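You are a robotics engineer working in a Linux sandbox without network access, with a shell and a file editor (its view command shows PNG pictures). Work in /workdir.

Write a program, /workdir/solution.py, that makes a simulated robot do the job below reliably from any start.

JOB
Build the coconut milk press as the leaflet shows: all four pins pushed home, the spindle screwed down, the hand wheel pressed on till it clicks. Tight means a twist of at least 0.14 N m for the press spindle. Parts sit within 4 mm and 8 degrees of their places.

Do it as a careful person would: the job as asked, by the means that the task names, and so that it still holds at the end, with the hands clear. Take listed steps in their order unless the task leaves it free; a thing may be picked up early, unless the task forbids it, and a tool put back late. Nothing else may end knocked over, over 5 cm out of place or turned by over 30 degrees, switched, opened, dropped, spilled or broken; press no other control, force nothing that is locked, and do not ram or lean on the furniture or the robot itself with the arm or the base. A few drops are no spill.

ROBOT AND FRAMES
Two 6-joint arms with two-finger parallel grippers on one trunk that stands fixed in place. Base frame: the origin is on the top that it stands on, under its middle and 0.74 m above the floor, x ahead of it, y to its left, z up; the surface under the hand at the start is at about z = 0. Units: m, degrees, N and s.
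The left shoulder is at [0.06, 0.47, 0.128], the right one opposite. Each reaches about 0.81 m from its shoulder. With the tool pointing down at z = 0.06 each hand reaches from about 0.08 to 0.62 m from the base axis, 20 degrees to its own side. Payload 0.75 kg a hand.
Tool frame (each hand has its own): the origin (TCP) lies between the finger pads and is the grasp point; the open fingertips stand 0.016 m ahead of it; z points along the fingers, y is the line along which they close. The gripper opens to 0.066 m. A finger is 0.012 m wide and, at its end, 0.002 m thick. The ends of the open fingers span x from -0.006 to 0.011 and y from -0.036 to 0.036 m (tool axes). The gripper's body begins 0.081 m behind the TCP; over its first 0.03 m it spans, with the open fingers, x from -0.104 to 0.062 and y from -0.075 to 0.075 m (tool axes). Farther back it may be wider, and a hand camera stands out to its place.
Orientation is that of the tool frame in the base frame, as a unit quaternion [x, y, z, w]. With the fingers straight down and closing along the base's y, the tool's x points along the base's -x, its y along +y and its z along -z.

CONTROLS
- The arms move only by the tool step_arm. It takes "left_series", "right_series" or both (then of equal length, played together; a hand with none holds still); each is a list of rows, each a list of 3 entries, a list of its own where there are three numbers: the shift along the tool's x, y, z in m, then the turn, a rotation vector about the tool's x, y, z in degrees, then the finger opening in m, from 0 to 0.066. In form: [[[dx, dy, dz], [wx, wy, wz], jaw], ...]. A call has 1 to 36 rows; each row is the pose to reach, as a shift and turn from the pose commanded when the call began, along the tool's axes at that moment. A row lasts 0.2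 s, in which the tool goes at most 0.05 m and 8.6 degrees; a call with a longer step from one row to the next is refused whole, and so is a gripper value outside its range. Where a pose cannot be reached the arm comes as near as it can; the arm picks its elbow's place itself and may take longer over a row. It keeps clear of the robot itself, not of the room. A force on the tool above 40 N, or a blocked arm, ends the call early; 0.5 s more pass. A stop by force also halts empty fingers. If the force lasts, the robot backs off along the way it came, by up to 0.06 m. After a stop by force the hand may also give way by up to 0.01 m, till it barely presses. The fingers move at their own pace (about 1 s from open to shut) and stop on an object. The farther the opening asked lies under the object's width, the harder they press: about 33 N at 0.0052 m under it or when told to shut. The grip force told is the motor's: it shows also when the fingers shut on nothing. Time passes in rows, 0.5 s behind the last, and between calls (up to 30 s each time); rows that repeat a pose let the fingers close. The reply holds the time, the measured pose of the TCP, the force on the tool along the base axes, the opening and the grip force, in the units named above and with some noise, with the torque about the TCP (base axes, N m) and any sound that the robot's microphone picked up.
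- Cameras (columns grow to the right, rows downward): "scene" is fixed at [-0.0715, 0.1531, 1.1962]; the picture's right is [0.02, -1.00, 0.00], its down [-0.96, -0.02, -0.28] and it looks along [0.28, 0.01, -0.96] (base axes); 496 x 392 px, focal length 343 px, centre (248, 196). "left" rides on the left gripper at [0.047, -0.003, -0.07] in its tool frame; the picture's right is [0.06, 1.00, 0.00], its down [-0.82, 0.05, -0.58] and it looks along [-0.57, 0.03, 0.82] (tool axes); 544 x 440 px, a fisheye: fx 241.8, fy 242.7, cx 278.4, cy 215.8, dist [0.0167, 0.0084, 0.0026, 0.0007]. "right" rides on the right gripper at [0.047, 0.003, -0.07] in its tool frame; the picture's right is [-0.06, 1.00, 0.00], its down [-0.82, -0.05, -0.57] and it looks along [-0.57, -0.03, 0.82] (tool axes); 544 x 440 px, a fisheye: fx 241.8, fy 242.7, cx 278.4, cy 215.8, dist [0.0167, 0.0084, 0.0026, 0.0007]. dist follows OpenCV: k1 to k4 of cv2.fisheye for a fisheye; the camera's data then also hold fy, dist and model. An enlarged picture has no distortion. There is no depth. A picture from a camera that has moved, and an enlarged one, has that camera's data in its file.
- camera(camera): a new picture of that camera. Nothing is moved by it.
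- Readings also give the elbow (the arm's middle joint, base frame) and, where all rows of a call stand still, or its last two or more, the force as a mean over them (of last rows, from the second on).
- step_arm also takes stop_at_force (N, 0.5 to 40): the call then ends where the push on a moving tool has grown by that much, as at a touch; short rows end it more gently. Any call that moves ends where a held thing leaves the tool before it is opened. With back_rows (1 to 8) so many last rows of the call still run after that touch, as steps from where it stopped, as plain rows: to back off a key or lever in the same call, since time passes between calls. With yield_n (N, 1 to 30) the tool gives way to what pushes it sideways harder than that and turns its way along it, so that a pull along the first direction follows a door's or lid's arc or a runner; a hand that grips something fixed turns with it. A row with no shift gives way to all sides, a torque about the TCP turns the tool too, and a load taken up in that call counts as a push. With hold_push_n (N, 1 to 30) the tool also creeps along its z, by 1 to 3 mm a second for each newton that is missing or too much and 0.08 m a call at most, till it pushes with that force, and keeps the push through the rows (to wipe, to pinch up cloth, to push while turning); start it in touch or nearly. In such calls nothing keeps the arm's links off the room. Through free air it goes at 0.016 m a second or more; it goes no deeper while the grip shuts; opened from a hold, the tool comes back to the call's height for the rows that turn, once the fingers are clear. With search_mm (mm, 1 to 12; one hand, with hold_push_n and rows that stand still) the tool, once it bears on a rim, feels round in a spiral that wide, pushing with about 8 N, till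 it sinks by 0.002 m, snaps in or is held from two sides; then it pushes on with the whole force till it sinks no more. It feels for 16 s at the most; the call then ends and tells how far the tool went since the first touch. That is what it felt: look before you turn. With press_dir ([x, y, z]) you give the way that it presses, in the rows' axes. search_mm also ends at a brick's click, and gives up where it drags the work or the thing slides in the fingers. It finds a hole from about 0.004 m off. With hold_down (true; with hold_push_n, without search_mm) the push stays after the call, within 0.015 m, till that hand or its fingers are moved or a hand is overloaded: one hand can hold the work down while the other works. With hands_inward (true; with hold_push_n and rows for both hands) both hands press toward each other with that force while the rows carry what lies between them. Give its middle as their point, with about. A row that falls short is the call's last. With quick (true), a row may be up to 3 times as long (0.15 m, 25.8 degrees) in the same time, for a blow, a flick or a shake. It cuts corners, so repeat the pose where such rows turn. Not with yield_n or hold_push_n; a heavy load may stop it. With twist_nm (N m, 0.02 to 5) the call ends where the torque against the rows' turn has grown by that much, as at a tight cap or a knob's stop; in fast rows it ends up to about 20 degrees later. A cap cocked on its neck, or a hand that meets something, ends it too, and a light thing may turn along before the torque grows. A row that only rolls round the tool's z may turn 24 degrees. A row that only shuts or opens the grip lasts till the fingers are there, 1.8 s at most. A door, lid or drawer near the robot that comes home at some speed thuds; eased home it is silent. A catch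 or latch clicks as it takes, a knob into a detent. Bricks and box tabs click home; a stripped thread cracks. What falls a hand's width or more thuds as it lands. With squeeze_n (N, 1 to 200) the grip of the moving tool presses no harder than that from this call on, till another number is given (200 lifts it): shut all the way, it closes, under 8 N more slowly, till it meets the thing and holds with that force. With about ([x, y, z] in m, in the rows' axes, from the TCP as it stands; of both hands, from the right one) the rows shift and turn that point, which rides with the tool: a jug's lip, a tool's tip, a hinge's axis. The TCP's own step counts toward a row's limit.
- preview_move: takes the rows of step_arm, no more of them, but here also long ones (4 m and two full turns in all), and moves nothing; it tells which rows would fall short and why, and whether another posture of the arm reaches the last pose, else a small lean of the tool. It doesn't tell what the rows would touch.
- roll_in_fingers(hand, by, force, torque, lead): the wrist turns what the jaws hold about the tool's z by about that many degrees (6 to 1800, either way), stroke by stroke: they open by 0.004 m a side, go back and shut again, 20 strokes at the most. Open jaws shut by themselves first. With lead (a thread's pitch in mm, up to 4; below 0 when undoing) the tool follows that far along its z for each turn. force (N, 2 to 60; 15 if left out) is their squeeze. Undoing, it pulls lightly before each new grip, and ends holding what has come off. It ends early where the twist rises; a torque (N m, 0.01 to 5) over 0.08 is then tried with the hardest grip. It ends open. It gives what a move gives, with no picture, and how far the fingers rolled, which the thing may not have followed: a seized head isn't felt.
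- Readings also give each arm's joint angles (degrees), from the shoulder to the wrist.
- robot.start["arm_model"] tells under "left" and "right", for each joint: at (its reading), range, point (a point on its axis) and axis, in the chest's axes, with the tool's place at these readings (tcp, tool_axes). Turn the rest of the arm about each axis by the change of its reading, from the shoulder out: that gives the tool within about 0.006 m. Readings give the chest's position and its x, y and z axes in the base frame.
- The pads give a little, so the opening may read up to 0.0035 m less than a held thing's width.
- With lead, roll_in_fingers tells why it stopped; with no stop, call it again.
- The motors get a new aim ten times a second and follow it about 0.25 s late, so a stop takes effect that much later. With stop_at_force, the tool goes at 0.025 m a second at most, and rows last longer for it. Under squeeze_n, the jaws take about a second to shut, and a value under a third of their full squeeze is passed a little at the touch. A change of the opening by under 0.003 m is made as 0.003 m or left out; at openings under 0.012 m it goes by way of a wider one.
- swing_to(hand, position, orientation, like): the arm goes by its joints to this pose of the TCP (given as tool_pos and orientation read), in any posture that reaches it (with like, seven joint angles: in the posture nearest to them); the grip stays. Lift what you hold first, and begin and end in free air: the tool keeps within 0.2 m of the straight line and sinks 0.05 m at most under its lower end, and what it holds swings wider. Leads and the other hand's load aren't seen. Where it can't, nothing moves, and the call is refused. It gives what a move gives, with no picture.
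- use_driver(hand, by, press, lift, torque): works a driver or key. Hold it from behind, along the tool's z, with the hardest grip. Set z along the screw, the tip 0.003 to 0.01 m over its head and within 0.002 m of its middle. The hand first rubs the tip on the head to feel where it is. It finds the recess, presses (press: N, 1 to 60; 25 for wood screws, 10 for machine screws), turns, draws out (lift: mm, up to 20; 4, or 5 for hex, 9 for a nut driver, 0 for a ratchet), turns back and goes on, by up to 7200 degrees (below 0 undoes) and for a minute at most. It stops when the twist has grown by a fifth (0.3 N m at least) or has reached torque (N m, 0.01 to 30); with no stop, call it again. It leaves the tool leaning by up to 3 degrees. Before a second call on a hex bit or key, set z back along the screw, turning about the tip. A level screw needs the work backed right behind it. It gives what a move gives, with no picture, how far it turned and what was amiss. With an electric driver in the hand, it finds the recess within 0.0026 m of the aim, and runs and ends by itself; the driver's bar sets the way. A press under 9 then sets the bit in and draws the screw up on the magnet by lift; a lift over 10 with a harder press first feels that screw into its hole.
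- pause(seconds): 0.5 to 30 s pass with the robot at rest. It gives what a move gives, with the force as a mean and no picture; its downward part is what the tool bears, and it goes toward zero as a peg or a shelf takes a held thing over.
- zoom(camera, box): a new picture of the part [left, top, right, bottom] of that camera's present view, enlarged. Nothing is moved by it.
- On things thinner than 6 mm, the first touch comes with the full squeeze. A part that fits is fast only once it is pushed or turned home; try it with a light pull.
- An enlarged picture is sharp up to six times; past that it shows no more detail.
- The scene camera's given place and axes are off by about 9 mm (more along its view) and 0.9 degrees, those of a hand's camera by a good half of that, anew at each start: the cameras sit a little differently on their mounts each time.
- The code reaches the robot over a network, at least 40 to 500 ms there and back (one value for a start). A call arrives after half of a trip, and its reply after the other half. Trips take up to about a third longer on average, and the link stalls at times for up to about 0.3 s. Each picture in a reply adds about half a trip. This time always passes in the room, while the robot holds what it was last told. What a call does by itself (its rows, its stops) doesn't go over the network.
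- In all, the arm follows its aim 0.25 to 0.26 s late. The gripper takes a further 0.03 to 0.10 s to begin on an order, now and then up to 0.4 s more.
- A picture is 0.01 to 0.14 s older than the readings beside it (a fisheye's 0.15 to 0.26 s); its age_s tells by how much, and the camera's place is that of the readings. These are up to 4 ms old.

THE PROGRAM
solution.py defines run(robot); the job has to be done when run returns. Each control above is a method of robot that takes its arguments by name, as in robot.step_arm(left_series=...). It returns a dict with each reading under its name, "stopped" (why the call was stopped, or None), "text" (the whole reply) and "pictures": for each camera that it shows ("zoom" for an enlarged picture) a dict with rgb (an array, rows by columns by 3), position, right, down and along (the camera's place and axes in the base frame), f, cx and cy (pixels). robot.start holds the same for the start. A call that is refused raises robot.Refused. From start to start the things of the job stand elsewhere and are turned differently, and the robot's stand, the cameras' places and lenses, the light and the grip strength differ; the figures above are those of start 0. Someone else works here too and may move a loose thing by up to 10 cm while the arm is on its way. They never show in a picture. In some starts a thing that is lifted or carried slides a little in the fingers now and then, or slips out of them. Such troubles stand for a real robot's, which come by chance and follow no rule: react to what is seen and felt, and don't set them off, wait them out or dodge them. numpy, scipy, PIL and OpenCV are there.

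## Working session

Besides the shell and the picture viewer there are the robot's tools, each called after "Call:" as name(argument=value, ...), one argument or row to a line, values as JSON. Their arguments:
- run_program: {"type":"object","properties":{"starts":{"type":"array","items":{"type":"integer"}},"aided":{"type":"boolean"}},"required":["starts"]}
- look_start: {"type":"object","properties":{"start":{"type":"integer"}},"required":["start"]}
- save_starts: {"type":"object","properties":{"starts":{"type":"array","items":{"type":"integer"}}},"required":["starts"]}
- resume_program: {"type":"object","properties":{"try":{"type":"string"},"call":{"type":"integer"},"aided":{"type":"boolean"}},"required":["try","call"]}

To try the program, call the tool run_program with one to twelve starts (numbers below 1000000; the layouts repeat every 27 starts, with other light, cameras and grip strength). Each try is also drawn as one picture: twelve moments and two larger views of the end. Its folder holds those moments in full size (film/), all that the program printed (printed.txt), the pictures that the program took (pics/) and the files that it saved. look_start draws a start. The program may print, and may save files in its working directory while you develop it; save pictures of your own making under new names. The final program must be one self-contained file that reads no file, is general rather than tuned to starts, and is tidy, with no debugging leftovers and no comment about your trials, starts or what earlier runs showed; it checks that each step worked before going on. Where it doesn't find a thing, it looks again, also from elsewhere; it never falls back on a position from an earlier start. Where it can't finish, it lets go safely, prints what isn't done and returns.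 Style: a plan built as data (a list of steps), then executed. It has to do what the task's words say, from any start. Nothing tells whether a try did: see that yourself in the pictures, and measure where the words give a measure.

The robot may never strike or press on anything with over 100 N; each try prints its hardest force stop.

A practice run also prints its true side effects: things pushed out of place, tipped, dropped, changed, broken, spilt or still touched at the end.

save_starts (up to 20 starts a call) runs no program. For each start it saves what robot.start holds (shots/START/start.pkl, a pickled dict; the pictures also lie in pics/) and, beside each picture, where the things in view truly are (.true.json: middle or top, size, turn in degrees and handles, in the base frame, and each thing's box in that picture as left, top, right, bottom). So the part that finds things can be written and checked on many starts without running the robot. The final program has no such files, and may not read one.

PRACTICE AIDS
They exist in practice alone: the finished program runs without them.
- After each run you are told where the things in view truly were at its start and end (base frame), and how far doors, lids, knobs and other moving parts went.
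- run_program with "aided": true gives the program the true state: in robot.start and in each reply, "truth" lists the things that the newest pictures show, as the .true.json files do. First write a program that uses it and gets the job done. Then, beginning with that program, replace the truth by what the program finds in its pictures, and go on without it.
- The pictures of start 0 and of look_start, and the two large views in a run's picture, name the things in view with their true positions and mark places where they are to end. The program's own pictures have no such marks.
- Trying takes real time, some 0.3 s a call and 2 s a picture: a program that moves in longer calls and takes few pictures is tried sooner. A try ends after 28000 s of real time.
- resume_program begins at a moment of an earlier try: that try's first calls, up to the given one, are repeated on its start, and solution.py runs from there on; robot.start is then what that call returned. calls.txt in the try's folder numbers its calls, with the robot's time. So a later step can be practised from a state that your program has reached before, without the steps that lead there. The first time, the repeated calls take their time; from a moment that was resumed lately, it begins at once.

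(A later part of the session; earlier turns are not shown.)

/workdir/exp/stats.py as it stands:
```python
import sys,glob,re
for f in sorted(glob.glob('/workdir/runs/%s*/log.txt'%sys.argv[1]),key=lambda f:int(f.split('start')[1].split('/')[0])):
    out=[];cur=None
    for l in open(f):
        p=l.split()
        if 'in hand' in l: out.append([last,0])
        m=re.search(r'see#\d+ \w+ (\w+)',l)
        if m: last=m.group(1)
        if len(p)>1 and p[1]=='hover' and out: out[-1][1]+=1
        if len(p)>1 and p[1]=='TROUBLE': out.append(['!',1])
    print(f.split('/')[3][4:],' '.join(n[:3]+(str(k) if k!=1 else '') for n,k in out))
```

Call:
run_program(
  starts=[54,57,58,61,62,60,66,67,69,71],
)

```text
start 54: the program ran to its end; ended at 1834 s after 916 calls; force stops 0; side effects: none; picture: runs/039_start54/film.png
truly, at the start (base frame, m): steel cup middle [0.164, 0.137, 0.017], turned 15.0 degrees; spouted drip pan middle [0.347, -0.009, 0.011], turned -46.0 degrees; drain disc middle [0.403, -0.174, 0.015], turned 22.0 degrees; perforated sleeve middle [0.179, -0.164, 0.029], turned -28.0 degrees; wooden plunger middle [0.586, 0.549, 0.035], turned 103.0 degrees; pine upright middle [0.566, 0.434, 0.086], turned -36.0 degrees; pine upright middle [0.348, 0.638, 0.086], turned 127.0 degrees; cross beam middle [0.415, 0.362, 0.016], turned -4.0 degrees; cross pin middle [0.211, 0.566, 0.014], turned -69.0 degrees; cross pin middle [0.224, 0.532, 0.014], turned -69.0 degrees; cross pin middle [0.237, 0.499, 0.014], turned -69.0 degrees; cross pin middle [0.25, 0.465, 0.014], turned -69.0 degrees; press spindle middle [0.162, 0.287, 0.013], turned 162.0 degrees; hand wheel middle [0.396, 0.568, 0.015], turned -165.0 degrees; steel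 spindle middle [0.385, -0.445, 0.085], turned -90.0 degrees; toothed fin middle [0.253, -0.464, 0.032], turned 180.0 degrees
truly, at the end (base frame, m): steel cup middle [0.303, 0.185, 0.027], turned 75.0 degrees; spouted drip pan middle [0.379, 0.185, 0.057], turned -90.0 degrees; drain disc middle [0.393, 0.185, 0.068], turned 37.0 degrees; perforated sleeve middle [0.392, 0.185, 0.087], turned -16.0 degrees; wooden plunger middle [0.394, 0.186, 0.099], turned 30.0 degrees; pine upright middle [0.395, 0.275, 0.102], turned -90.0 degrees; pine upright middle [0.395, 0.095, 0.102], turned 90.0 degrees; cross beam middle [0.395, 0.185, 0.174], turned 90.0 degrees; cross pin middle [0.386, 0.096, 0.172], turned -91.0 degrees; cross pin middle [0.386, 0.276, 0.172], turned -90.0 degrees; cross pin middle [0.387, 0.275, 0.03], turned -89.0 degrees; cross pin middle [0.388, 0.095, 0.03], turned -90.0 degrees; press spindle middle [0.395, 0.185, 0.178], turned 152.0 degrees; hand wheel middle [0.395, 0.185, 0.223], turned 148.0 degrees; brown mailer right inner wall middle [0.103, 0.798, 0.002], turned to 0.0 degrees (shut 90.0, open 0.0); coconut candy carton middle [0.215, 0.695, 0.016], turned -2.0 degrees
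truly, parts that move: brown mailer right inner wall turns from 90 (shut) to 0 (open) degrees: 0 at the start, 0 to 0 on the way, 0 at the end; brown mailer right wall top turns from 90 (shut) to 0 (open) degrees: 0 at the start, 0 to 0 on the way, 0 at the end; brown mailer right lid wing turns from 90 (shut) to 0 (open) degrees: 0 at the start, 0 to 0 on the way, 0 at the end
Trouble: the sleeve is not where it was.
The press is built.

start 57: the program ran to its end; ended at 1846 s after 954 calls; force stops 0; side effects: none; picture: runs/039_start57/film.png
truly, at the start (base frame, m): steel cup middle [0.269, -0.087, 0.017], turned 111.0 degrees; spouted drip pan middle [0.434, -0.13, 0.011], turned -90.0 degrees; drain disc middle [0.403, -0.282, 0.015], turned -11.0 degrees; perforated sleeve middle [0.179, -0.247, 0.029], turned 9.0 degrees; wooden plunger middle [0.413, 0.523, 0.035], turned 30.0 degrees; pine upright middle [0.057, 0.224, 0.086], turned 142.0 degrees; pine upright middle [0.111, 0.223, 0.086], turned 149.0 degrees; cross beam middle [0.36, 0.261, 0.016], turned 3.0 degrees; cross pin middle [0.261, 0.486, 0.014], turned -104.0 degrees; cross pin middle [0.252, 0.451, 0.014], turned -104.0 degrees; cross pin middle [0.243, 0.416, 0.014], turned -104.0 degrees; cross pin middle [0.234, 0.381, 0.014], turned -104.0 degrees; press spindle middle [0.612, 0.375, 0.013], turned -28.0 degrees; hand wheel middle [0.537, 0.551, 0.015], turned 90.0 degrees; steel spindle middle [0.385, -0.545, 0.085], turned -90.0 degrees; brass back plate middle [0.435, -0.395, 0.02], turned 0.0 degrees
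truly, at the end (base frame, m): steel cup middle [0.301, 0.085, 0.027], turned 175.0 degrees; spouted drip pan middle [0.378, 0.084, 0.057], turned -90.0 degrees; drain disc middle [0.393, 0.085, 0.068], turned 80.0 degrees; perforated sleeve middle [0.394, 0.084, 0.087], turned 94.0 degrees; wooden plunger middle [0.394, 0.084, 0.099], turned -29.0 degrees; pine upright middle [0.395, -0.005, 0.102], turned 90.0 degrees; pine upright middle [0.395, 0.175, 0.102], turned 90.0 degrees; cross beam middle [0.395, 0.086, 0.174], turned -90.0 degrees; cross pin middle [0.388, 0.175, 0.172], turned -90.0 degrees; cross pin middle [0.387, -0.004, 0.172], turned -90.0 degrees; cross pin middle [0.388, -0.005, 0.03], turned -90.0 degrees; cross pin middle [0.388, 0.175, 0.03], turned -90.0 degrees; press spindle middle [0.395, 0.086, 0.178], turned 162.0 degrees; hand wheel middle [0.395, 0.086, 0.223], turned 8.0 degrees; brown mailer right inner wall middle [0.103, 0.698, 0.002], turned to 0.0 degrees (shut 90.0, open 0.0); brown mailer right wall top middle [0.103, 0.73, 0.002], turned to 0.0 degrees (shut 90.0, open 0.0)
truly, parts that move: brown mailer right inner wall turns from 90 (shut) to 0 (open) degrees: 0 at the start, 0 to 0 on the way, 0 at the end; brown mailer right wall top turns from 90 (shut) to 0 (open) degrees: 0 at the start, 0 to 0 on the way, 0 at the end; brown mailer right lid wing turns from 90 (shut) to 0 (open) degrees: 0 at the start, 0 to 0 on the way, 0 at the end; brown mailer right back ear turns from 90 (shut) to 0 (open) degrees: 0 at the start, 0 to 0 on the way, 0 at the end
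Trouble: the cup is not where it was.
The press is built.

start 58: the program ran to its end; ended at 1703 s after 900 calls; force stops 0; side effects: none; picture: runs/039_start58/film.png
truly, at the start (base frame, m): steel cup middle [0.163, 0.075, 0.017], turned 40.0 degrees; spouted drip pan middle [0.439, -0.105, 0.011], turned -149.0 degrees; drain disc middle [0.262, -0.101, 0.015], turned 99.0 degrees; perforated sleeve middle [0.337, -0.262, 0.029], turned 50.0 degrees; wooden plunger middle [0.673, 0.17, 0.035], turned 96.0 degrees; pine upright middle [0.137, 0.205, 0.086], turned -118.0 degrees; pine upright middle [0.219, 0.185, 0.086], turned -58.0 degrees; cross beam middle [0.337, 0.281, 0.016], turned -1.0 degrees; cross pin middle [0.247, 0.471, 0.014], turned -102.0 degrees; cross pin middle [0.239, 0.436, 0.014], turned -102.0 degrees; cross pin middle [0.232, 0.401, 0.014], turned -102.0 degrees; cross pin middle [0.225, 0.365, 0.014], turned -102.0 degrees; press spindle middle [0.507, 0.105, 0.013], turned -76.0 degrees; hand wheel middle [0.417, 0.436, 0.015], turned -107.0 degrees; steel spindle middle [0.385, -0.545, 0.085], turned -90.0 degrees; brass back plate middle [0.435, -0.395, 0.02], turned 0.0 degrees
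truly, at the end (base frame, m): steel cup middle [0.302, 0.085, 0.027], turned 100.0 degrees; spouted drip pan middle [0.379, 0.084, 0.057], turned -90.0 degrees; drain disc middle [0.395, 0.083, 0.068], turned 129.0 degrees; perforated sleeve middle [0.394, 0.083, 0.087], turned 107.0 degrees; wooden plunger middle [0.394, 0.085, 0.099], turned 50.0 degrees; pine upright middle [0.395, -0.005, 0.102], turned -90.0 degrees; pine upright middle [0.395, 0.175, 0.102], turned -90.0 degrees; cross beam middle [0.395, 0.085, 0.174], turned -90.0 degrees; cross pin middle [0.387, -0.004, 0.172], turned -90.0 degrees; cross pin middle [0.387, 0.175, 0.172], turned -89.0 degrees; cross pin middle [0.388, 0.175, 0.03], turned -90.0 degrees; cross pin middle [0.388, -0.005, 0.03], turned -90.0 degrees; press spindle middle [0.395, 0.085, 0.178], turned 152.0 degrees; hand wheel middle [0.395, 0.085, 0.223], turned -122.0 degrees; brown mailer right inner wall middle [0.103, 0.698, 0.002], turned to 0.0 degrees (shut 90.0, open 0.0); brown mailer right wall top middle [0.103, 0.73, 0.002], turned to 0.0 degrees (shut 90.0, open 0.0)
truly, parts that move: brown mailer right wall top turns from 90 (shut) to 0 (open) degrees: 0 at the start, 0 to 0 on the way, 0 at the end; brown mailer right inner wall turns from 90 (shut) to 0 (open) degrees: 0 at the start, 0 to 0 on the way, 0 at the end; brown mailer right lid wing turns from 90 (shut) to 0 (open) degrees: 0 at the start, 0 to 0 on the way, 0 at the end; brown mailer right back ear turns from 90 (shut) to 0 (open) degrees: 0 at the start, 0 to 0 on the way, 0 at the end
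Trouble: the sleeve is not where it was.
The press is built.

start 61: the program ran to its end; ended at 2086 s after 945 calls; force stops 0; side effects: none; picture: runs/039_start61/film.png
truly, at the start (base frame, m): steel cup middle [0.212, 0.11, 0.017], turned -75.0 degrees; spouted drip pan middle [0.437, -0.129, 0.011], turned 104.0 degrees; drain disc middle [0.416, -0.272, 0.015], turned 66.0 degrees; perforated sleeve middle [0.221, -0.182, 0.029], turned -35.0 degrees; wooden plunger middle [0.579, 0.193, 0.035], turned -92.0 degrees; pine upright middle [0.352, 0.545, 0.086], turned -54.0 degrees; pine upright middle [0.342, 0.423, 0.086], turned -128.0 degrees; cross beam middle [0.264, 0.266, 0.016], turned -3.0 degrees; cross pin middle [0.24, 0.466, 0.014], turned -86.0 degrees; cross pin middle [0.242, 0.43, 0.014], turned -86.0 degrees; cross pin middle [0.245, 0.394, 0.014], turned -86.0 degrees; cross pin middle [0.247, 0.358, 0.014], turned -86.0 degrees; press spindle middle [0.481, 0.059, 0.013], turned 176.0 degrees; hand wheel middle [0.459, 0.471, 0.015], turned -92.0 degrees; steel spindle middle [0.385, -0.545, 0.085], turned -90.0 degrees; brass back plate middle [0.435, -0.395, 0.02], turned 0.0 degrees
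truly, at the end (base frame, m): steel cup middle [0.302, 0.085, 0.027], turned -29.0 degrees; spouted drip pan middle [0.379, 0.085, 0.057], turned -90.0 degrees; drain disc middle [0.395, 0.085, 0.068], turned 142.0 degrees; perforated sleeve middle [0.395, 0.086, 0.087], turned -19.0 degrees; wooden plunger middle [0.396, 0.085, 0.099], turned -105.0 degrees; pine upright middle [0.395, -0.005, 0.102], turned -90.0 degrees; pine upright middle [0.395, 0.175, 0.102], turned -90.0 degrees; cross beam middle [0.395, 0.085, 0.174], turned -90.0 degrees; cross pin middle [0.387, 0.175, 0.172], turned -90.0 degrees; cross pin middle [0.388, -0.005, 0.172], turned -90.0 degrees; cross pin middle [0.388, 0.175, 0.03], turned -90.0 degrees; cross pin middle [0.388, -0.005, 0.03], turned -90.0 degrees; press spindle middle [0.395, 0.085, 0.178], turned -110.0 degrees; hand wheel middle [0.395, 0.085, 0.223], turned -169.0 degrees; brown mailer right wall top middle [0.103, 0.73, 0.002], turned to 0.0 degrees (shut 90.0, open 0.0); brown mailer right inner wall middle [0.103, 0.698, 0.002], turned to 0.0 degrees (shut 90.0, open 0.0)
truly, parts that move: brown mailer right inner wall turns from 90 (shut) to 0 (open) degrees: 0 at the start, 0 to 0 on the way, 0 at the end; brown mailer right wall top turns from 90 (shut) to 0 (open) degrees: 0 at the start, 0 to 0 on the way, 0 at the end; brown mailer right lid wing turns from 90 (shut) to 0 (open) degrees: 0 at the start, 0 to 0 on the way, 0 at the end
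The press is built.

start 62: the program ran to its end; ended at 1599 s after 838 calls; force stops 0; side effects: none; picture: runs/039_start62/film.png
truly, at the start (base frame, m): steel cup middle [0.204, -0.064, 0.017], turned -137.0 degrees; spouted drip pan middle [0.395, -0.123, 0.011], turned -111.0 degrees; drain disc middle [0.445, -0.262, 0.015], turned 2.0 degrees; perforated sleeve middle [0.24, -0.258, 0.029], turned -79.0 degrees; wooden plunger middle [0.187, 0.215, 0.035], turned -169.0 degrees; pine upright middle [0.129, 0.133, 0.086], turned 42.0 degrees; pine upright middle [0.16, 0.361, 0.086], turned -60.0 degrees; cross beam middle [0.387, 0.273, 0.016], turned 1.0 degrees; cross pin middle [0.27, 0.461, 0.014], turned -94.0 degrees; cross pin middle [0.268, 0.425, 0.014], turned -94.0 degrees; cross pin middle [0.266, 0.389, 0.014], turned -94.0 degrees; cross pin middle [0.263, 0.353, 0.014], turned -94.0 degrees; press spindle middle [0.381, 0.496, 0.013], turned -11.0 degrees; hand wheel middle [0.507, 0.483, 0.015], turned -101.0 degrees; steel spindle middle [0.385, -0.545, 0.085], turned -90.0 degrees; brass back plate middle [0.435, -0.395, 0.02], turned 0.0 degrees
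truly, at the end (base frame, m): steel cup middle [0.301, 0.086, 0.027], turned -76.0 degrees; spouted drip pan middle [0.378, 0.084, 0.057], turned -90.0 degrees; drain disc middle [0.395, 0.083, 0.068], turned 77.0 degrees; perforated sleeve middle [0.394, 0.084, 0.087], turned 7.0 degrees; wooden plunger middle [0.394, 0.085, 0.099], turned -139.0 degrees; pine upright middle [0.395, -0.005, 0.102], turned 90.0 degrees; pine upright middle [0.395, 0.175, 0.102], turned -91.0 degrees; cross beam middle [0.395, 0.086, 0.174], turned -90.0 degrees; cross pin middle [0.388, 0.175, 0.172], turned -90.0 degrees; cross pin middle [0.387, -0.005, 0.172], turned -90.0 degrees; cross pin middle [0.388, 0.175, 0.031], turned -90.0 degrees; cross pin middle [0.388, -0.005, 0.031], turned -89.0 degrees; press spindle middle [0.395, 0.086, 0.178], turned 124.0 degrees; hand wheel middle [0.395, 0.086, 0.223], turned -167.0 degrees; brown mailer right inner wall middle [0.103, 0.698, 0.002], turned to 0.0 degrees (shut 90.0, open 0.0); brown mailer right wall top middle [0.103, 0.73, 0.002], turned to 0.0 degrees (shut 90.0, open 0.0)
truly, parts that move: brown mailer right inner wall turns from 90 (shut) to 0 (open) degrees: 0 at the start, 0 to 0 on the way, 0 at the end; brown mailer right wall top turns from 90 (shut) to 0 (open) degrees: 0 at the start, 0 to 0 on the way, 0 at the end; brown mailer right lid wing turns from 90 (shut) to 0 (open) degrees: 0 at the start, 0 to 0 on the way, 0 at the end; brown mailer right back ear turns from 90 (shut) to 0 (open) degrees: 0 at the start, 0 to 0 on the way, 0 at the end
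The press is built.

start 60: the program ran to its end; ended at 1981 s after 1019 calls; force stops 0; side effects: none; picture: runs/039_start60/film.png
truly, at the start (base frame, m): steel cup middle [0.269, -0.13, 0.017], turned 135.0 degrees; spouted drip pan middle [0.401, -0.064, 0.011], turned -86.0 degrees; drain disc middle [0.317, -0.238, 0.015], turned 5.0 degrees; perforated sleeve middle [0.106, 0.092, 0.029], turned 49.0 degrees; wooden plunger middle [0.557, 0.212, 0.035], turned 95.0 degrees; pine upright middle [0.146, 0.249, 0.086], turned 21.0 degrees; pine upright middle [0.442, 0.471, 0.086], turned -147.0 degrees; cross beam middle [0.347, 0.299, 0.016], turned 177.0 degrees; cross pin middle [0.217, 0.475, 0.014], turned -72.0 degrees; cross pin middle [0.228, 0.441, 0.014], turned -72.0 degrees; cross pin middle [0.239, 0.407, 0.014], turned -72.0 degrees; cross pin middle [0.251, 0.373, 0.014], turned -72.0 degrees; press spindle middle [0.499, 0.131, 0.013], turned -26.0 degrees; hand wheel middle [0.556, 0.489, 0.015], turned 7.0 degrees; steel spindle middle [0.385, -0.495, 0.085], turned -90.0 degrees; toothed fin middle [0.253, -0.476, 0.032], turned -180.0 degrees
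truly, at the end (base frame, m): steel cup middle [0.302, 0.134, 0.027], turned -165.0 degrees; spouted drip pan middle [0.378, 0.136, 0.057], turned -90.0 degrees; drain disc middle [0.396, 0.135, 0.068], turned 38.0 degrees; perforated sleeve middle [0.395, 0.135, 0.087], turned 84.0 degrees; wooden plunger middle [0.395, 0.134, 0.099], turned 81.0 degrees; pine upright middle [0.395, 0.225, 0.102], turned -90.0 degrees; pine upright middle [0.395, 0.045, 0.102], turned 90.0 degrees; cross beam middle [0.395, 0.135, 0.174], turned 90.0 degrees; cross pin middle [0.389, 0.225, 0.172], turned -90.0 degrees; cross pin middle [0.386, 0.045, 0.172], turned -90.0 degrees; cross pin middle [0.388, 0.225, 0.03], turned -89.0 degrees; cross pin middle [0.387, 0.045, 0.03], turned -89.0 degrees; press spindle middle [0.395, 0.135, 0.178], turned -104.0 degrees; hand wheel middle [0.395, 0.135, 0.223], turned -34.0 degrees; brown mailer right inner wall middle [0.103, 0.748, 0.002], turned to 0.0 degrees (shut 90.0, open 0.0); brown mailer right wall top middle [0.103, 0.78, 0.002], turned to 0.0 degrees (shut 90.0, open 0.0)
truly, parts that move: brown mailer right inner wall turns from 90 (shut) to 0 (open) degrees: 0 at the start, 0 to 0 on the way, 0 at the end; brown mailer right wall top turns from 90 (shut) to 0 (open) degrees: 0 at the start, 0 to 0 on the way, 0 at the end; brown mailer right back ear turns from 90 (shut) to 0 (open) degrees: 0 at the start, 0 to 0 on the way, 0 at the end; brown mailer right lid wing turns from 90 (shut) to 0 (open) degrees: 0 at the start, 0 to 0 on the way, 0 at the end
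Trouble: the sleeve is not where it was.
Trouble: the upright 2 has slid in the fingers.
Trouble: the left arm was stopped in row 6 (left hand): the held thing left the tool; the commanded pose is now the measured one.
Trouble: the left arm fell short of its aim.
The press is built.

start 66: the program ran to its end; ended at 1805 s after 953 calls; force stops 0; side effects: none; picture: runs/039_start66/film.png
truly, at the start (base frame, m): steel cup middle [0.193, -0.022, 0.017], turned -7.0 degrees; spouted drip pan middle [0.399, -0.112, 0.011], turned -128.0 degrees; drain disc middle [0.431, -0.263, 0.015], turned -88.0 degrees; perforated sleeve middle [0.207, -0.195, 0.029], turned 4.0 degrees; wooden plunger middle [0.111, 0.328, 0.035], turned -87.0 degrees; pine upright middle [0.554, 0.114, 0.086], turned 59.0 degrees; pine upright middle [0.563, 0.178, 0.086], turned -22.0 degrees; cross beam middle [0.376, 0.253, 0.016], turned 169.0 degrees; cross pin middle [0.264, 0.469, 0.014], turned -91.0 degrees; cross pin middle [0.263, 0.433, 0.014], turned -91.0 degrees; cross pin middle [0.262, 0.397, 0.014], turned -91.0 degrees; cross pin middle [0.262, 0.361, 0.014], turned -91.0 degrees; press spindle middle [0.526, 0.556, 0.013], turned 34.0 degrees; hand wheel middle [0.635, 0.328, 0.015], turned -101.0 degrees; steel spindle middle [0.385, -0.545, 0.085], turned -90.0 degrees; brass back plate middle [0.435, -0.395, 0.02], turned 0.0 degrees
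truly, at the end (base frame, m): steel cup middle [0.301, 0.085, 0.027], turned 53.0 degrees; spouted drip pan middle [0.377, 0.085, 0.057], turned -89.0 degrees; drain disc middle [0.394, 0.084, 0.068], turned -15.0 degrees; perforated sleeve middle [0.395, 0.084, 0.087], turned 29.0 degrees; wooden plunger middle [0.394, 0.084, 0.099], turned 168.0 degrees; pine upright middle [0.395, 0.175, 0.102], turned 90.0 degrees; pine upright middle [0.395, -0.005, 0.102], turned -90.0 degrees; cross beam middle [0.395, 0.085, 0.174], turned 90.0 degrees; cross pin middle [0.388, 0.175, 0.172], turned -90.0 degrees; cross pin middle [0.386, -0.005, 0.172], turned -91.0 degrees; cross pin middle [0.388, 0.175, 0.03], turned -89.0 degrees; cross pin middle [0.388, -0.005, 0.03], turned -90.0 degrees; hand wheel middle [0.395, 0.085, 0.223], turned -123.0 degrees; brown mailer right inner wall middle [0.103, 0.698, 0.002], turned to 0.0 degrees (shut 90.0, open 0.0); brown mailer right wall top middle [0.103, 0.73, 0.002], turned to 0.0 degrees (shut 90.0, open 0.0); brown mailer right front ear middle [0.016, 0.769, 0.002], turned to -0.0 degrees (shut 90.0, open 0.0)
truly, parts that move: brown mailer right inner wall turns from 90 (shut) to 0 (open) degrees: 0 at the start, 0 to 0 on the way, 0 at the end; brown mailer right wall top turns from 90 (shut) to 0 (open) degrees: 0 at the start, 0 to 0 on the way, 0 at the end; brown mailer right back ear turns from 90 (shut) to 0 (open) degrees: 0 at the start, 0 to 0 on the way, 0 at the end; brown mailer right front ear turns from 90 (shut) to 0 (open) degrees: -0 at the start, -0 to -0 on the way, -0 at the end
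Trouble: the disc does not sit in its place.
Trouble: the sleeve is not where it was.
Trouble: the spindle is not where it was.
The press is built.

start 67: the program ran to its end; ended at 1652 s after 876 calls; force stops 0; side effects: none; picture: runs/039_start67/film.png
truly, at the start (base frame, m): steel cup middle [0.211, 0.102, 0.017], turned -89.0 degrees; spouted drip pan middle [0.441, -0.14, 0.011], turned -85.0 degrees; drain disc middle [0.402, -0.279, 0.015], turned -14.0 degrees; perforated sleeve middle [0.241, -0.115, 0.029], turned -138.0 degrees; wooden plunger middle [0.596, 0.313, 0.035], turned 36.0 degrees; pine upright middle [0.477, 0.126, 0.086], turned 15.0 degrees; pine upright middle [0.481, 0.179, 0.086], turned -136.0 degrees; cross beam middle [0.366, 0.257, 0.016], turned 1.0 degrees; cross pin middle [0.162, 0.343, 0.014], turned -82.0 degrees; cross pin middle [0.167, 0.307, 0.014], turned -82.0 degrees; cross pin middle [0.172, 0.272, 0.014], turned -82.0 degrees; cross pin middle [0.177, 0.236, 0.014], turned -82.0 degrees; press spindle middle [0.128, 0.122, 0.013], turned 168.0 degrees; hand wheel middle [0.379, 0.536, 0.015], turned -147.0 degrees; steel spindle middle [0.385, -0.545, 0.085], turned -90.0 degrees; brass back plate middle [0.435, -0.395, 0.02], turned 0.0 degrees
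truly, at the end (base frame, m): steel cup middle [0.303, 0.085, 0.027], turned -43.0 degrees; spouted drip pan middle [0.379, 0.084, 0.057], turned -90.0 degrees; drain disc middle [0.396, 0.084, 0.068], turned 77.0 degrees; perforated sleeve middle [0.395, 0.084, 0.087], turned -103.0 degrees; wooden plunger middle [0.395, 0.084, 0.099], turned 7.0 degrees; pine upright middle [0.395, 0.175, 0.102], turned 89.0 degrees; pine upright middle [0.395, -0.005, 0.102], turned -90.0 degrees; cross beam middle [0.395, 0.085, 0.174], turned -90.0 degrees; cross pin middle [0.388, 0.175, 0.172], turned -89.0 degrees; cross pin middle [0.387, -0.005, 0.172], turned -90.0 degrees; cross pin middle [0.388, 0.175, 0.03], turned -91.0 degrees; cross pin middle [0.388, -0.005, 0.031], turned -90.0 degrees; press spindle middle [0.395, 0.085, 0.178], turned 146.0 degrees; hand wheel middle [0.395, 0.085, 0.223], turned -169.0 degrees; brown mailer right inner wall middle [0.103, 0.698, 0.002], turned to 0.0 degrees (shut 90.0, open 0.0); brown mailer right wall top middle [0.103, 0.73, 0.002], turned to 0.0 degrees (shut 90.0, open 0.0)
truly, parts that move: brown mailer right inner wall turns from 90 (shut) to 0 (open) degrees: 0 at the start, 0 to 0 on the way, 0 at the end; brown mailer right wall top turns from 90 (shut) to 0 (open) degrees: 0 at the start, 0 to 0 on the way, 0 at the end; brown mailer right lid wing turns from 90 (shut) to 0 (open) degrees: 0 at the start, 0 to 0 on the way, 0 at the end
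The press is built.

start 69: the program ran to its end; ended at 1909 s after 912 calls; force stops 0; side effects: none; picture: runs/039_start69/film.png
truly, at the start (base frame, m): steel cup middle [0.164, -0.057, 0.017], turned 113.0 degrees; spouted drip pan middle [0.571, 0.187, 0.011], turned 90.0 degrees; drain disc middle [0.325, -0.189, 0.015], turned 119.0 degrees; perforated sleeve middle [0.169, 0.09, 0.029], turned -88.0 degrees; wooden plunger middle [0.16, 0.208, 0.035], turned -177.0 degrees; pine upright middle [0.03, 0.252, 0.015], turned -138.0 degrees; pine upright middle [0.104, 0.32, 0.086], turned 115.0 degrees; cross beam middle [0.504, 0.545, 0.016], turned -172.0 degrees; cross pin middle [0.266, 0.469, 0.014], turned -90.0 degrees; cross pin middle [0.266, 0.433, 0.014], turned -90.0 degrees; cross pin middle [0.266, 0.397, 0.014], turned -90.0 degrees; cross pin middle [0.265, 0.361, 0.014], turned -90.0 degrees; press spindle middle [0.615, 0.296, 0.013], turned -60.0 degrees; hand wheel middle [0.558, 0.405, 0.015], turned 168.0 degrees; steel spindle middle [0.385, -0.545, 0.085], turned -90.0 degrees; brass back plate middle [0.435, -0.395, 0.02], turned 0.0 degrees
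truly, at the end (base frame, m): steel cup middle [0.303, 0.085, 0.027], turned 174.0 degrees; spouted drip pan middle [0.379, 0.084, 0.057], turned -90.0 degrees; drain disc middle [0.395, 0.085, 0.068], turned -178.0 degrees; perforated sleeve middle [0.394, 0.085, 0.087], turned -65.0 degrees; wooden plunger middle [0.395, 0.084, 0.099], turned -132.0 degrees; pine upright middle [0.395, 0.175, 0.102], turned -90.0 degrees; pine upright middle [0.395, -0.005, 0.102], turned -90.0 degrees; cross beam middle [0.395, 0.086, 0.174], turned 90.0 degrees; cross pin middle [0.387, 0.175, 0.172], turned -90.0 degrees; cross pin middle [0.387, -0.004, 0.172], turned -89.0 degrees; cross pin middle [0.388, 0.175, 0.03], turned -90.0 degrees; cross pin middle [0.388, -0.005, 0.03], turned -89.0 degrees; press spindle middle [0.395, 0.086, 0.178], turned 116.0 degrees; hand wheel middle [0.395, 0.086, 0.223], turned 146.0 degrees; brown mailer right inner wall middle [0.103, 0.698, 0.002], turned to 0.0 degrees (shut 90.0, open 0.0); brown mailer right wall top middle [0.103, 0.73, 0.002], turned to 0.0 degrees (shut 90.0, open 0.0)
truly, parts that move: brown mailer right inner wall turns from 90 (shut) to 0 (open) degrees: 0 at the start, 0 to 0 on the way, 0 at the end; brown mailer right wall top turns from 90 (shut) to 0 (open) degrees: 0 at the start, 0 to 0 on the way, 0 at the end; brown mailer right back ear turns from 90 (shut) to 0 (open) degrees: 0 at the start, 0 to 0 on the way, 0 at the end; brown mailer right outer wall turns from 90 (shut) to 0 (open) degrees: -0 at the start, -0 to -0 on the way, -0 at the end; brown mailer right lid wing turns from 90 (shut) to 0 (open) degrees: 0 at the start, 0 to 0 on the way, 0 at the end
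Trouble: the sleeve is not where it was.
The press is built.

start 71: the program ran to its end; ended at 1855 s after 874 calls; force stops 0; side effects: none; picture: runs/039_start71/film.png
truly, at the start (base frame, m): steel cup middle [0.183, 0.02, 0.017], turned -167.0 degrees; spouted drip pan middle [0.408, -0.119, 0.011], turned -98.0 degrees; drain disc middle [0.391, -0.256, 0.015], turned 175.0 degrees; perforated sleeve middle [0.152, -0.1, 0.029], turned 64.0 degrees; wooden plunger middle [0.412, 0.532, 0.035], turned 68.0 degrees; pine upright middle [0.547, 0.391, 0.086], turned -23.0 degrees; pine upright middle [0.526, 0.297, 0.086], turned 166.0 degrees; cross beam middle [0.336, 0.26, 0.016], turned 8.0 degrees; cross pin middle [0.258, 0.457, 0.014], turned -96.0 degrees; cross pin middle [0.255, 0.421, 0.014], turned -96.0 degrees; cross pin middle [0.251, 0.385, 0.014], turned -96.0 degrees; cross pin middle [0.247, 0.349, 0.014], turned -96.0 degrees; press spindle middle [0.185, 0.092, 0.013], turned -68.0 degrees; hand wheel middle [0.572, 0.513, 0.015], turned -160.0 degrees; steel spindle middle [0.385, -0.545, 0.085], turned -90.0 degrees; brass back plate middle [0.435, -0.395, 0.02], turned 0.0 degrees
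truly, at the end (base frame, m): steel cup middle [0.302, 0.085, 0.027], turned -107.0 degrees; spouted drip pan middle [0.379, 0.084, 0.057], turned -90.0 degrees; drain disc middle [0.396, 0.085, 0.068], turned -110.0 degrees; perforated sleeve middle [0.396, 0.086, 0.087], turned 88.0 degrees; wooden plunger middle [0.396, 0.085, 0.099], turned 8.0 degrees; pine upright middle [0.395, 0.175, 0.102], turned -90.0 degrees; pine upright middle [0.395, -0.005, 0.102], turned 90.0 degrees; cross beam middle [0.395, 0.086, 0.174], turned -90.0 degrees; cross pin middle [0.387, 0.175, 0.172], turned -89.0 degrees; cross pin middle [0.388, -0.005, 0.172], turned -90.0 degrees; cross pin middle [0.388, 0.175, 0.03], turned -89.0 degrees; cross pin middle [0.388, -0.005, 0.03], turned -89.0 degrees; press spindle middle [0.395, 0.086, 0.178], turned -136.0 degrees; hand wheel middle [0.395, 0.086, 0.223], turned 146.0 degrees; brown mailer right inner wall middle [0.103, 0.698, 0.002], turned to 0.0 degrees (shut 90.0, open 0.0); brown mailer right wall top middle [0.103, 0.73, 0.002], turned to 0.0 degrees (shut 90.0, open 0.0)
truly, parts that move: brown mailer right inner wall turns from 90 (shut) to 0 (open) degrees: 0 at the start, 0 to 0 on the way, 0 at the end; brown mailer right wall top turns from 90 (shut) to 0 (open) degrees: 0 at the start, 0 to 0 on the way, 0 at the end; brown mailer right back ear turns from 90 (shut) to 0 (open) degrees: 0 at the start, 0 to 0 on the way, 0 at the end; brown mailer right lid wing turns from 90 (shut) to 0 (open) degrees: 0 at the start, 0 to 0 on the way, 0 at the end
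The press is built.
```

```bash
cd /workdir && for s in 54 57 58 60 66 69; do echo "== $s"; grep -E "FOUND (sleeve|cup|spindle)|TROUBLE|GONE|UNDONE" runs/039_start$s/log.txt | cut -c1-150; done; python3 exp/stats.py 039 | cut -c1-200 | tail -30
```

```text
== 54
78 FOUND sleeve [ 177.3 -162.     0.     0.    -0.    -0.5]
79 FOUND cup [163.5 139.   -0.    0.   -0.   -0.5]
80 FOUND spindle [148.8 329.7   5.6  49.8  69.2 -58.7]
230 TROUBLE the sleeve is not where it was
251 FOUND sleeve [144.3 -93.8   0.2  -0.    0.   -0.5]
== 57
72 FOUND sleeve [ 177.6 -247.2   -0.     0.    -0.    -0.5]
73 FOUND cup [266.8 -85.8  -0.    0.   -0.   -0.5]
74 FOUND spindle [613.8 336.7   5.6 -68.7  58.1  80.9]
102 TROUBLE the cup is not where it was
120 FOUND cup [213.1 -38.3  -0.1   0.   -0.   -0.5]
== 58
72 FOUND sleeve [ 335.4 -266.7    0.1   -0.    -0.    -0.6]
73 FOUND cup [165.3  72.5  -0.1   0.   -0.   -0.5]
74 FOUND spindle [ 548.5   81.1    5.6 -103.8   21.8  122.4]
210 TROUBLE the sleeve is not where it was
224 FOUND sleeve [ 395.7 -198.7    0.1   -0.    -0.    -0.5]
== 60
72 FOUND sleeve [101.   92.5   0.3   0.   -0.   -0.5]
73 FOUND cup [ 263.  -130.    -0.1    0.    -0.    -0.5]
74 FOUND spindle [473.1  92.4   5.5 -42.4  72.4  50. ]
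237 TROUBLE the sleeve is not where it was
251 FOUND sleeve [174.8 117.    0.2   0.   -0.   -0.5]
388 TROUBLE the upright 2 has slid in the fingers
412 TROUBLE the left arm was stopped in row 6 (left hand): the held thing left the tool; the commanded pose is now the measured one
689 TROUBLE the left arm fell short of its aim
985 UNDONE ['push the upper left pin home']
== 66
74 FOUND sleeve [ 201.5 -196.1    0.1   -0.    -0.    -0.5]
75 FOUND cup [190.  -22.6  -0.   -0.   -0.   -0.5]
76 FOUND spindle [ 569.7  537.9    5.6 -106.5   17.7  125.6]
202 TROUBLE the disc does not sit in its place
253 TROUBLE the sleeve is not where it was
267 FOUND sleeve [ 118.8 -144.4    0.1   -0.    -0.    -0.5]
684 TROUBLE the spindle is not where it was
700 FOUND spindle [ 569.7  536.6    5.6 -105.6   19.1  124.5]
924 UNDONE ['push the upper left pin home']
== 69
69 FOUND sleeve [162.8  88.7  -0.    0.   -0.   -0.5]
70 FOUND cup [157.3 -58.9  -0.    0.   -0.   -0.5]
71 FOUND spindle [593.9 251.8   5.6 -46.2  70.9  54.5]
208 TROUBLE the sleeve is not where it was
224 FOUND sleeve [210.   36.4  -0.1   0.   -0.   -0.5]
start54 cup pan dis0 dis ! sle plu upr upr bea pin0 pin pin pin pin spi whe
start57 ! cup pan dis sle plu2 upr2 upr bea pin0 pin3 pin pin pin spi whe
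start58 cup pan dis ! sle plu upr upr bea pin0 pin3 pin pin pin spi whe
start60 cup pan dis0 dis ! sle plu upr ! ! upr bea pin pin pin ! pin spi2 whe
start61 cup pan0 pan dis sle plu upr upr bea pin2 pin pin pin spi2 whe2
start62 cup pan dis sle plu upr upr bea pin pin pin pin spi whe
start66 cup pan dis ! dis ! sle plu upr upr bea pin2 pin pin pin ! spi whe
start67 cup pan dis3 sle plu upr upr bea pin pin pin pin spi2 whe
start69 cup pan dis ! sle plu upr upr bea pin pin2 pin pin spi whe
start71 cup pan dis sle plu upr upr bea pin pin pin pin spi whe
```

```bash
cd /workdir && awk '$1>=178 && $1<=240' runs/039_start66/log.txt | cut -c1-150 | grep -v "  find\|scene"; echo; awk '$1>=676 && $1<=712' runs/039_start66/log.txt | cut -c1-150 | grep -v "  find"
```

```text
179    see#135 right disc q0.50 w306 s0.5 [ 0.  -0.  -0.6  0.2  0.1  0. ] 
179 in hand [-0.1 -0.2 -0.6  0.   0.1  0.2] 0.0115
179 go right 3 [59. 40. 54.  1. 56. -1.] 0.022
181    see#136 right disc q0.50 w320 s0.2 [-0.  -0.  -0.1 -0.  -0.1 -0. ] 
182    see#137 right base q0.70 w225 s1.6 [-0.3  0.7 -0.   0.   0.  -0.1] 
184    see#138 right disc q0.52 w317 s0.2 [-0.  0.  0.  0.  0. -0.] 
185    see#139 right base q0.67 w286 s1.3 [-0.2  0.1 -0.2  0.  -0.  -0. ] 
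189 hover [0. 0. 0.]
189      off [ 0.4 -0.3 18.3] [-1.3, -2.7, -2.6]
190      off [-0.7 -2.4  6.6] [-4.7, -7.0, -4.8]
191    see#140 right disc q0.58 w296 s0.2 [ 0.  -0.   0.   0.  -0.1 -0. ] 
191      off [-1.9 -2.2  7.2] [-4.7, -7.0, -4.8]
191      off [-1.9 -2.2  7.2] [-4.7, -7.0, -4.8]
192      off [ 2.3 -0.1  1.3] [0.2, -0.6, 0.3]
193      off [ 1.9 -0.3  0.2] [2.5, 2.2, 2.0]
198    see#141 right base q0.68 w477 s0.8 [-0.   0.2  0.2 -0.   0.  -0. ] 
199    see#142 right disc q0.67 w339 s2.1 [-0.8  6.5  0.3  0.3  0.5 -0. ] JOLT
199    offset disc [-4.1  0.8  0.6] 0.0 deg
199 go right 2 [64. 24. 62. -5. 71. 31.] 0.022
201    see#143 right base q0.81 w830 s1.5 [-0.2  0.  -0.  -0.1  0.  -0. ] 
202    see#144 right disc q0.66 w399 s1.3 [ 0.3 -0.2 -0.1  0.  -0.  -0. ] 
202    offset disc [-4.   0.9  0.5] 0.0 deg
202 TROUBLE the disc does not sit in its place
206    offset disc [-3.9  0.9  0.5] 0.0 deg
206    offset disc [-3.9  0.9  0.5] 0.0 deg
206 hops [('disc', 'l', 'base', 1.5, 10), ('disc', 'r', 'base', 6.0, 40)]
206    offset disc [-3.9  0.9  0.5] 0.0 deg
206    offset disc [-3.9  0.9  0.5] 0.0 deg
206 go right 3 [-90. -19.  90.   0. 109.   0.] 0.022
208 go left 3 [50. 23. 80. -0. 68.  4.] 0.022
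211    see#159 left disc q0.66 w386 s0.8 [-0.2 -0.2 -0.   0.   0.1  0. ] 
214    see#160 left disc q0.62 w325 s1.9 [-0.2 -0.3  0.3 -0.  -0.   0. ] 
219 at grasp [ 0.6  0.4 -0.2  0.3  0.1 -0. ]
220 gripped 0.0117 33.3
222    see#161 left disc q0.49 w300 s1.0 [ 0.3 -0.1 -1.1  0.1  0.  -0. ] 
222 in hand [ 0.1 -0.1 -1.2 -0.  -0.3  0.1] 0.0117
222 go left 2 [49. 25. 76.  0. 69.  4.] 0.022
224    see#162 left disc q0.51 w301 s0.1 [-0. -0. -0. -0.  0.  0.] 
225    see#163 left base q0.72 w487 s1.5 [ 0.3  0.2 -0.4  0.   0.   0. ] 
227    see#164 left disc q0.49 w301 s0.1 [-0.  0.  0.  0. -0.  0.] 
228    see#165 left base q0.70 w457 s1.0 [ 0.   0.1  0.   0.   0.1 -0. ] 
234 hover [0. 0. 0.]
234      off [ 0.2  0.1 17.8] [-0.4, 1.2, -1.4]
235      off [-0.7  0.3 10.6] [0.9, -1.5, 1.0]
236    see#166 left disc q0.51 w306 s0.2 [-0.   0.   0.1  0.   0.1  0. ] 
236      off [-0.7 -0.3 11.1] [0.9, -1.5, 1.0]
236      off [-0.7 -0.3 11.1] [0.9, -1.5, 1.0]
237      off [-0.2 -0.3 -0.1] [2.8, -3.7, 3.3]

677    see#354 scene holder q0.92 w262 s0.3 [-0. -0. -0.  0. -0. -0.] 
677    see#355 scene wheel q0.73 w92 s0.2 [-0.  0. -0.  0. -0. -0.] 
677    see#356 scene spindle q0.39 w75 s0.2 [-0.   0.1 -0.   0.1  0.  -0. ] 
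677 hops [('spindle', 'l', 'beam', 5.2, 40), ('spindle', 'l', None, 10.8, 80)]
677 go left 4 [-26.  13. 122.  64.  33.  80.] 0.022
680    see#357 left spindle q0.27 w169 s2.3 [-0.4 -1.4 -0.6 -0.2 -0.  -0. ] 
683    see#358 left spindle q0.25 w170 s1.0 [ 0.1 -0.3  0.  -0.  -0.   0. ] BAD
684    see#359 left spindle q0.23 w171 s0.8 [ 0.1 -0.1 -0.1  0.  -0.  -0. ] BAD
684 TROUBLE the spindle is not where it was
688    see#360 scene holder q0.91 w264 s0.4 [-0. -0. -0.  0. -0.  0.] 
688    see#361 scene rest q0.72 w323 s0.8 [-0.   0.1 -0.2  0.   0.1  0. ] 
688    see#362 scene wheel q0.72 w94 s0.2 [-0. -0. -0.  0. -0. -0.] 
688 go left 4 [-90. -19.  90.  -0. 109.   0.] 0.022
699    see#363 scene holder q0.93 w244 s0.1 [ 0. -0. -0.  0.  0.  0.] 
699    see#364 scene rest q0.73 w291 s0.7 [ 0.1  0.1 -0.1 -0.   0.1  0. ] 
699    see#365 scene wheel q0.73 w84 s0.2 [ 0.  0.  0.  0.  0. -0.] 
700    see#366 scene spindle q0.32 w157 s0.8 [-0.1 -3.2 -0.3 -1.7  0.   0.3] 
700 FOUND spindle [ 569.7  536.6    5.6 -105.6   19.1  124.5]
700 hops [('spindle', 'l', 'beam', 6.0, 40), ('spindle', 'l', None, 10.8, 80)]
700 go left 4 [-26.  13. 122.  64.  32. -99.] 0.022
703    see#367 left spindle q0.43 w125 s1.6 [-0.8  0.4  0.3  0.   0.1 -0. ] 
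706    see#368 left spindle q0.42 w124 s0.8 [ 0.1  0.   0.2 -0.   0.   0. ] 
708 at grasp [ 0.6  0.3  0.3 -0.1  0.3 -0.3]
709 gripped 0.0288 32.7
711    see#369 left spindle q0.48 w86 s0.9 [-0.5 -0.6 -0.3 -0.2  1.   0. ] 
711 in hand [-1.5  0.  -0.5  0.1  1.3 -0.1] 0.0288
711 go left 3 [ 36.  12.  73.  35.  71. 121.] 0.022
```

```bash
cd /workdir && awk '$1>=372 && $1<=470' runs/039_start60/log.txt | cut -c1-150 | grep -v "  find\|scene"; echo; awk '$1>=680 && $1<=700' runs/039_start60/log.txt | cut -c1-150 | grep -v "  find"; grep -A12 "^#689 " runs/039_start60/texts.txt | cut -c1-400
```

```text
372    see#220 left upright 1 q0.81 w325 s1.3 [ 0.8 -0.6  0.9  0.3  0.   0. ] 
372    offset upright 1 [-0.2  1.1  1.4] 0.4 deg
372 CHECKPOINT 6 call 372 clock 748.0 cpu 77 rss ['434164']
374 hops [('upright 2', 'l', 'base', 0.4, 0)]
374 go left 4 [ 69. -23. 123.   0.  80.  -0.] 0.022
376    see#223 left upright 2 q0.73 w356 s2.5 [-0.4 -0.3  1.1 -0.  -0.   0.1] 
379    see#224 left upright 2 q0.64 w352 s1.2 [-0.2 -0.1 -0.3  0.  -0.   0. ] 
384 at grasp [-0.5 -0.5  0.   0.  -0.5  0.1]
385 gripped 0.029 32.9
387    see#225 left upright 2 q0.19 w299 s1.9 [-7.5 -3.1  1.  -1.7  3.3 -0.5] BAD
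388 PURSUE upright 2 q0.62 [ -2.5  -1.4 -28.4  -0.3  -0.2  -0.3]
388    see#226 left upright 2 q0.62 w221 s0.0 [-0. -0. -0. -0.  0. -0.] 
388 TROUBLE the upright 2 has slid in the fingers
389    see#227 left upright 2 q0.62 w262 s0.0 [-0.1  0.  -0.   0.   0.  -0.1] 
389 go left 2 [ 70. -13. 112.   0.  80. -20.] 0.022
391    see#228 left upright 2 q0.60 w316 s0.2 [-0.  -0.  -0.1 -0.   0.  -0.1] 
391      off [-1.9  2.8 28. ] [-0.6, 3.4, -2.6]
392      off [ 0.7 -0.4 18.4] [1.2, -0.5, 7.9]
393      off [ 1.5 -8.6 15.7] [0.5, -1.3, 22.1]
394      off [  2.  -11.1  15.3] [0.4, -0.3, 21.4]
395      off [-0.8 -1.1 14.9] [0.7, -6.0, 4.2]
396      off [-0.2 -0.5 14.8] [3.2, -6.4, 5.7]
402 hops [('upright 2', 'l', 'base', 0.4, 0)]
402 go left 2 [ 69. -13. 114.   0.  79. -21.] 0.022
404    see#232 left upright 2 q0.67 w326 s2.8 [-6.6 -0.9  1.  -0.  -0.   0.2] 
407    see#233 left upright 2 q0.57 w355 s0.4 [ 0.  -0.  -0.1 -0.  -0.   0. ] 
410 at grasp [-0.7 -0.4  0.1  0.1 -0.1  0.1]
411 gripped 0.029 32.7
412 TROUBLE the left arm was stopped in row 6 (left hand): the held thing left the tool; the commanded pose is now the measured one
417 go left 2 [-90. -19.  90.  -0. 109.   0.] 0.022
418 SOUND ['heard: thud']
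429 FOUND upright 2 [313.7 252.4  14.7  74.1 -61.2 -61.2]
429 hops [('upright 2', 'l', 'base', 6.2, 50)]
429 go left 3 [ 96.   0. 136. -43.  65. -47.] 0.022
432    see#248 left upright 2 q0.45 w323 s2.8 [-1.   1.4 -0.2  0.   0.2 -0.1] 
433 PURSUE upright 2 q0.46 [ 1.8 -0.3 -2.5  4.3 -5.2 89.9]
436    see#249 left upright 2 q0.44 w310 s2.6 [-0.5  0.1 -0.7  0.1  0.1 -0. ] 
437 PURSUE upright 2 q0.48 [ 1.9  2.8  0.8  4.6 -5.6 89.9]
442 at grasp [ 0.2  0.7  0.1 -0.3 -0.1 -0. ]
443 gripped 0.0252 32.6
445    see#250 left upright 2 q0.82 w276 s3.4 [ 3.8 15.3 -0.6  6.2 -1.4  0.9] 
445 in hand [ 2.8 15.4 -0.3  6.3 -1.2  0.6] 0.0252
445 go left 3 [  12.    2.  112.   61.   69. -104.] 0.022
448    see#251 left upright 2 q0.71 w268 s1.6 [-0.1  0.8 -0.3  0.1  0.1  0.1] 
449    see#252 left base q0.82 w348 s2.0 [ 1.  -0.2 -0.1 -0.  -0.2  0.1] 
451    see#253 left upright 2 q0.71 w274 s0.7 [ 0.  -0.1 -0.1 -0.1  0.   0. ] 
452    see#254 left base q0.79 w371 s1.7 [ 0.2 -0.4  0.3 -0.  -0.1  0. ] 
460 hover [0. 0. 0.]
460      off [ 0.7  0.5 31.3] [0.8, -0.1, -1.4]
461      off [ 0.6  0.9 25.4] [-2.2, -1.2, -1.7]
462    see#255 left upright 2 q0.71 w266 s0.2 [-0.1 -0.1 -0.  -0.1  0.1 -0.1] 
462      off [-0.6  1.1 25.6] [-2.2, -1.2, -1.7]
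462      off [-0.6  1.1 25.6] [-2.2, -1.2, -1.7]
463      off [ 0.6  1.  13. ] [2.2, 1.3, 0.9]
464      off [ 0.5  1.1 -0.4] [-0.1, 1.1, 0.5]
469    see#256 left base q0.78 w518 s1.1 [ 0.4  0.   0.2 -0.  -0.1  0.1] 
470    see#257 left upright 2 q0.72 w232 s1.0 [-0.8  0.3  0.5 -0.3 -0.   0.3] 
470    offset upright 2 [-0.2  1.5  0.1] 0.3 deg
470 CHECKPOINT 7 call 470 clock 915.6 cpu 89 rss ['434164']

681    see#325 scene holder q0.89 w256 s0.2 [-0.  0. -0.  0. -0. -0.] 
681    see#326 scene wheel q0.73 w98 s0.1 [-0.  0. -0.  0. -0.  0.] 
681    see#327 scene spindle q0.51 w42 s0.1 [ 0. -0. -0.  0. -0. -0.] 
681 hops [('pin 4', 'l', 'beam', 7.8, 65), ('pin 4', 'l', None, 12.2, 55)]
681 go left 4 [-22. -11. 143.  12.  75. -15.] 0.022
684    see#328 left pin 4 q0.69 w145 s1.9 [ 1.3  1.7  0.4 -1.8  0.1  0. ] JOLT
687    see#329 left pin 4 q0.67 w141 s1.3 [ 0.4 -0.1 -0.   0.   0.1 -0. ] 
689 TROUBLE the left arm fell short of its aim
693    see#330 scene holder q0.89 w256 s0.2 [-0.  0. -0.  0. -0. -0.] 
693    see#331 scene rest q0.64 w262 s0.7 [-0.5  2.5 -0.1  0.   0.  -0.4] JOLT
693    see#332 scene wheel q0.72 w98 s0.1 [-0.  0. -0.  0. -0. -0.] 
693    see#333 scene spindle q0.51 w42 s0.1 [ 0. -0. -0.  0. -0. -0.] 
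693 hops [('pin 4', 'l', 'beam', 11.9, 65), ('pin 4', 'l', None, 15.9, 60)]
694 go left 2 [-23. -10. 143.  12.  75. -14.] 0.022
696    see#334 left pin 4 q0.66 w156 s1.0 [ 0.2 -0.1 -0.3 -0.   0.1 -0. ] 
699    see#335 left pin 4 q0.66 w142 s1.1 [ 0.2  0.2  0.1  0.   0.1 -0. ] 
#689 step_arm
clock: 1292.5
left_tool_pos: [0.1949, 0.4716, 0.0282]
left_orientation: [-0.187, 0.949, -0.168, -0.188]
left_wrist_force: [-0.2, 1.3, 3.9]
left_wrist_torque: [-0.06, 0.2, -0.06]
left_width: 0.0267
left_grasp_force: 0.1
left_joint angles: [-22.2, -7.9, 0.0, 148.2, 15.8, 66.2, -9.8]
left_elbow: [0.0759, 0.4769, 0.4329]
left hand out of reach, approached as far as the arm can: row 3 (row 3: the arm would meet the robot's body; short by 0.004 m and 0.0 degrees)
right_tool_pos: [0.0657, -0.7155, 0.3332]
right_orientation: [0.706, 0.708, 0.003, 0.025]
```

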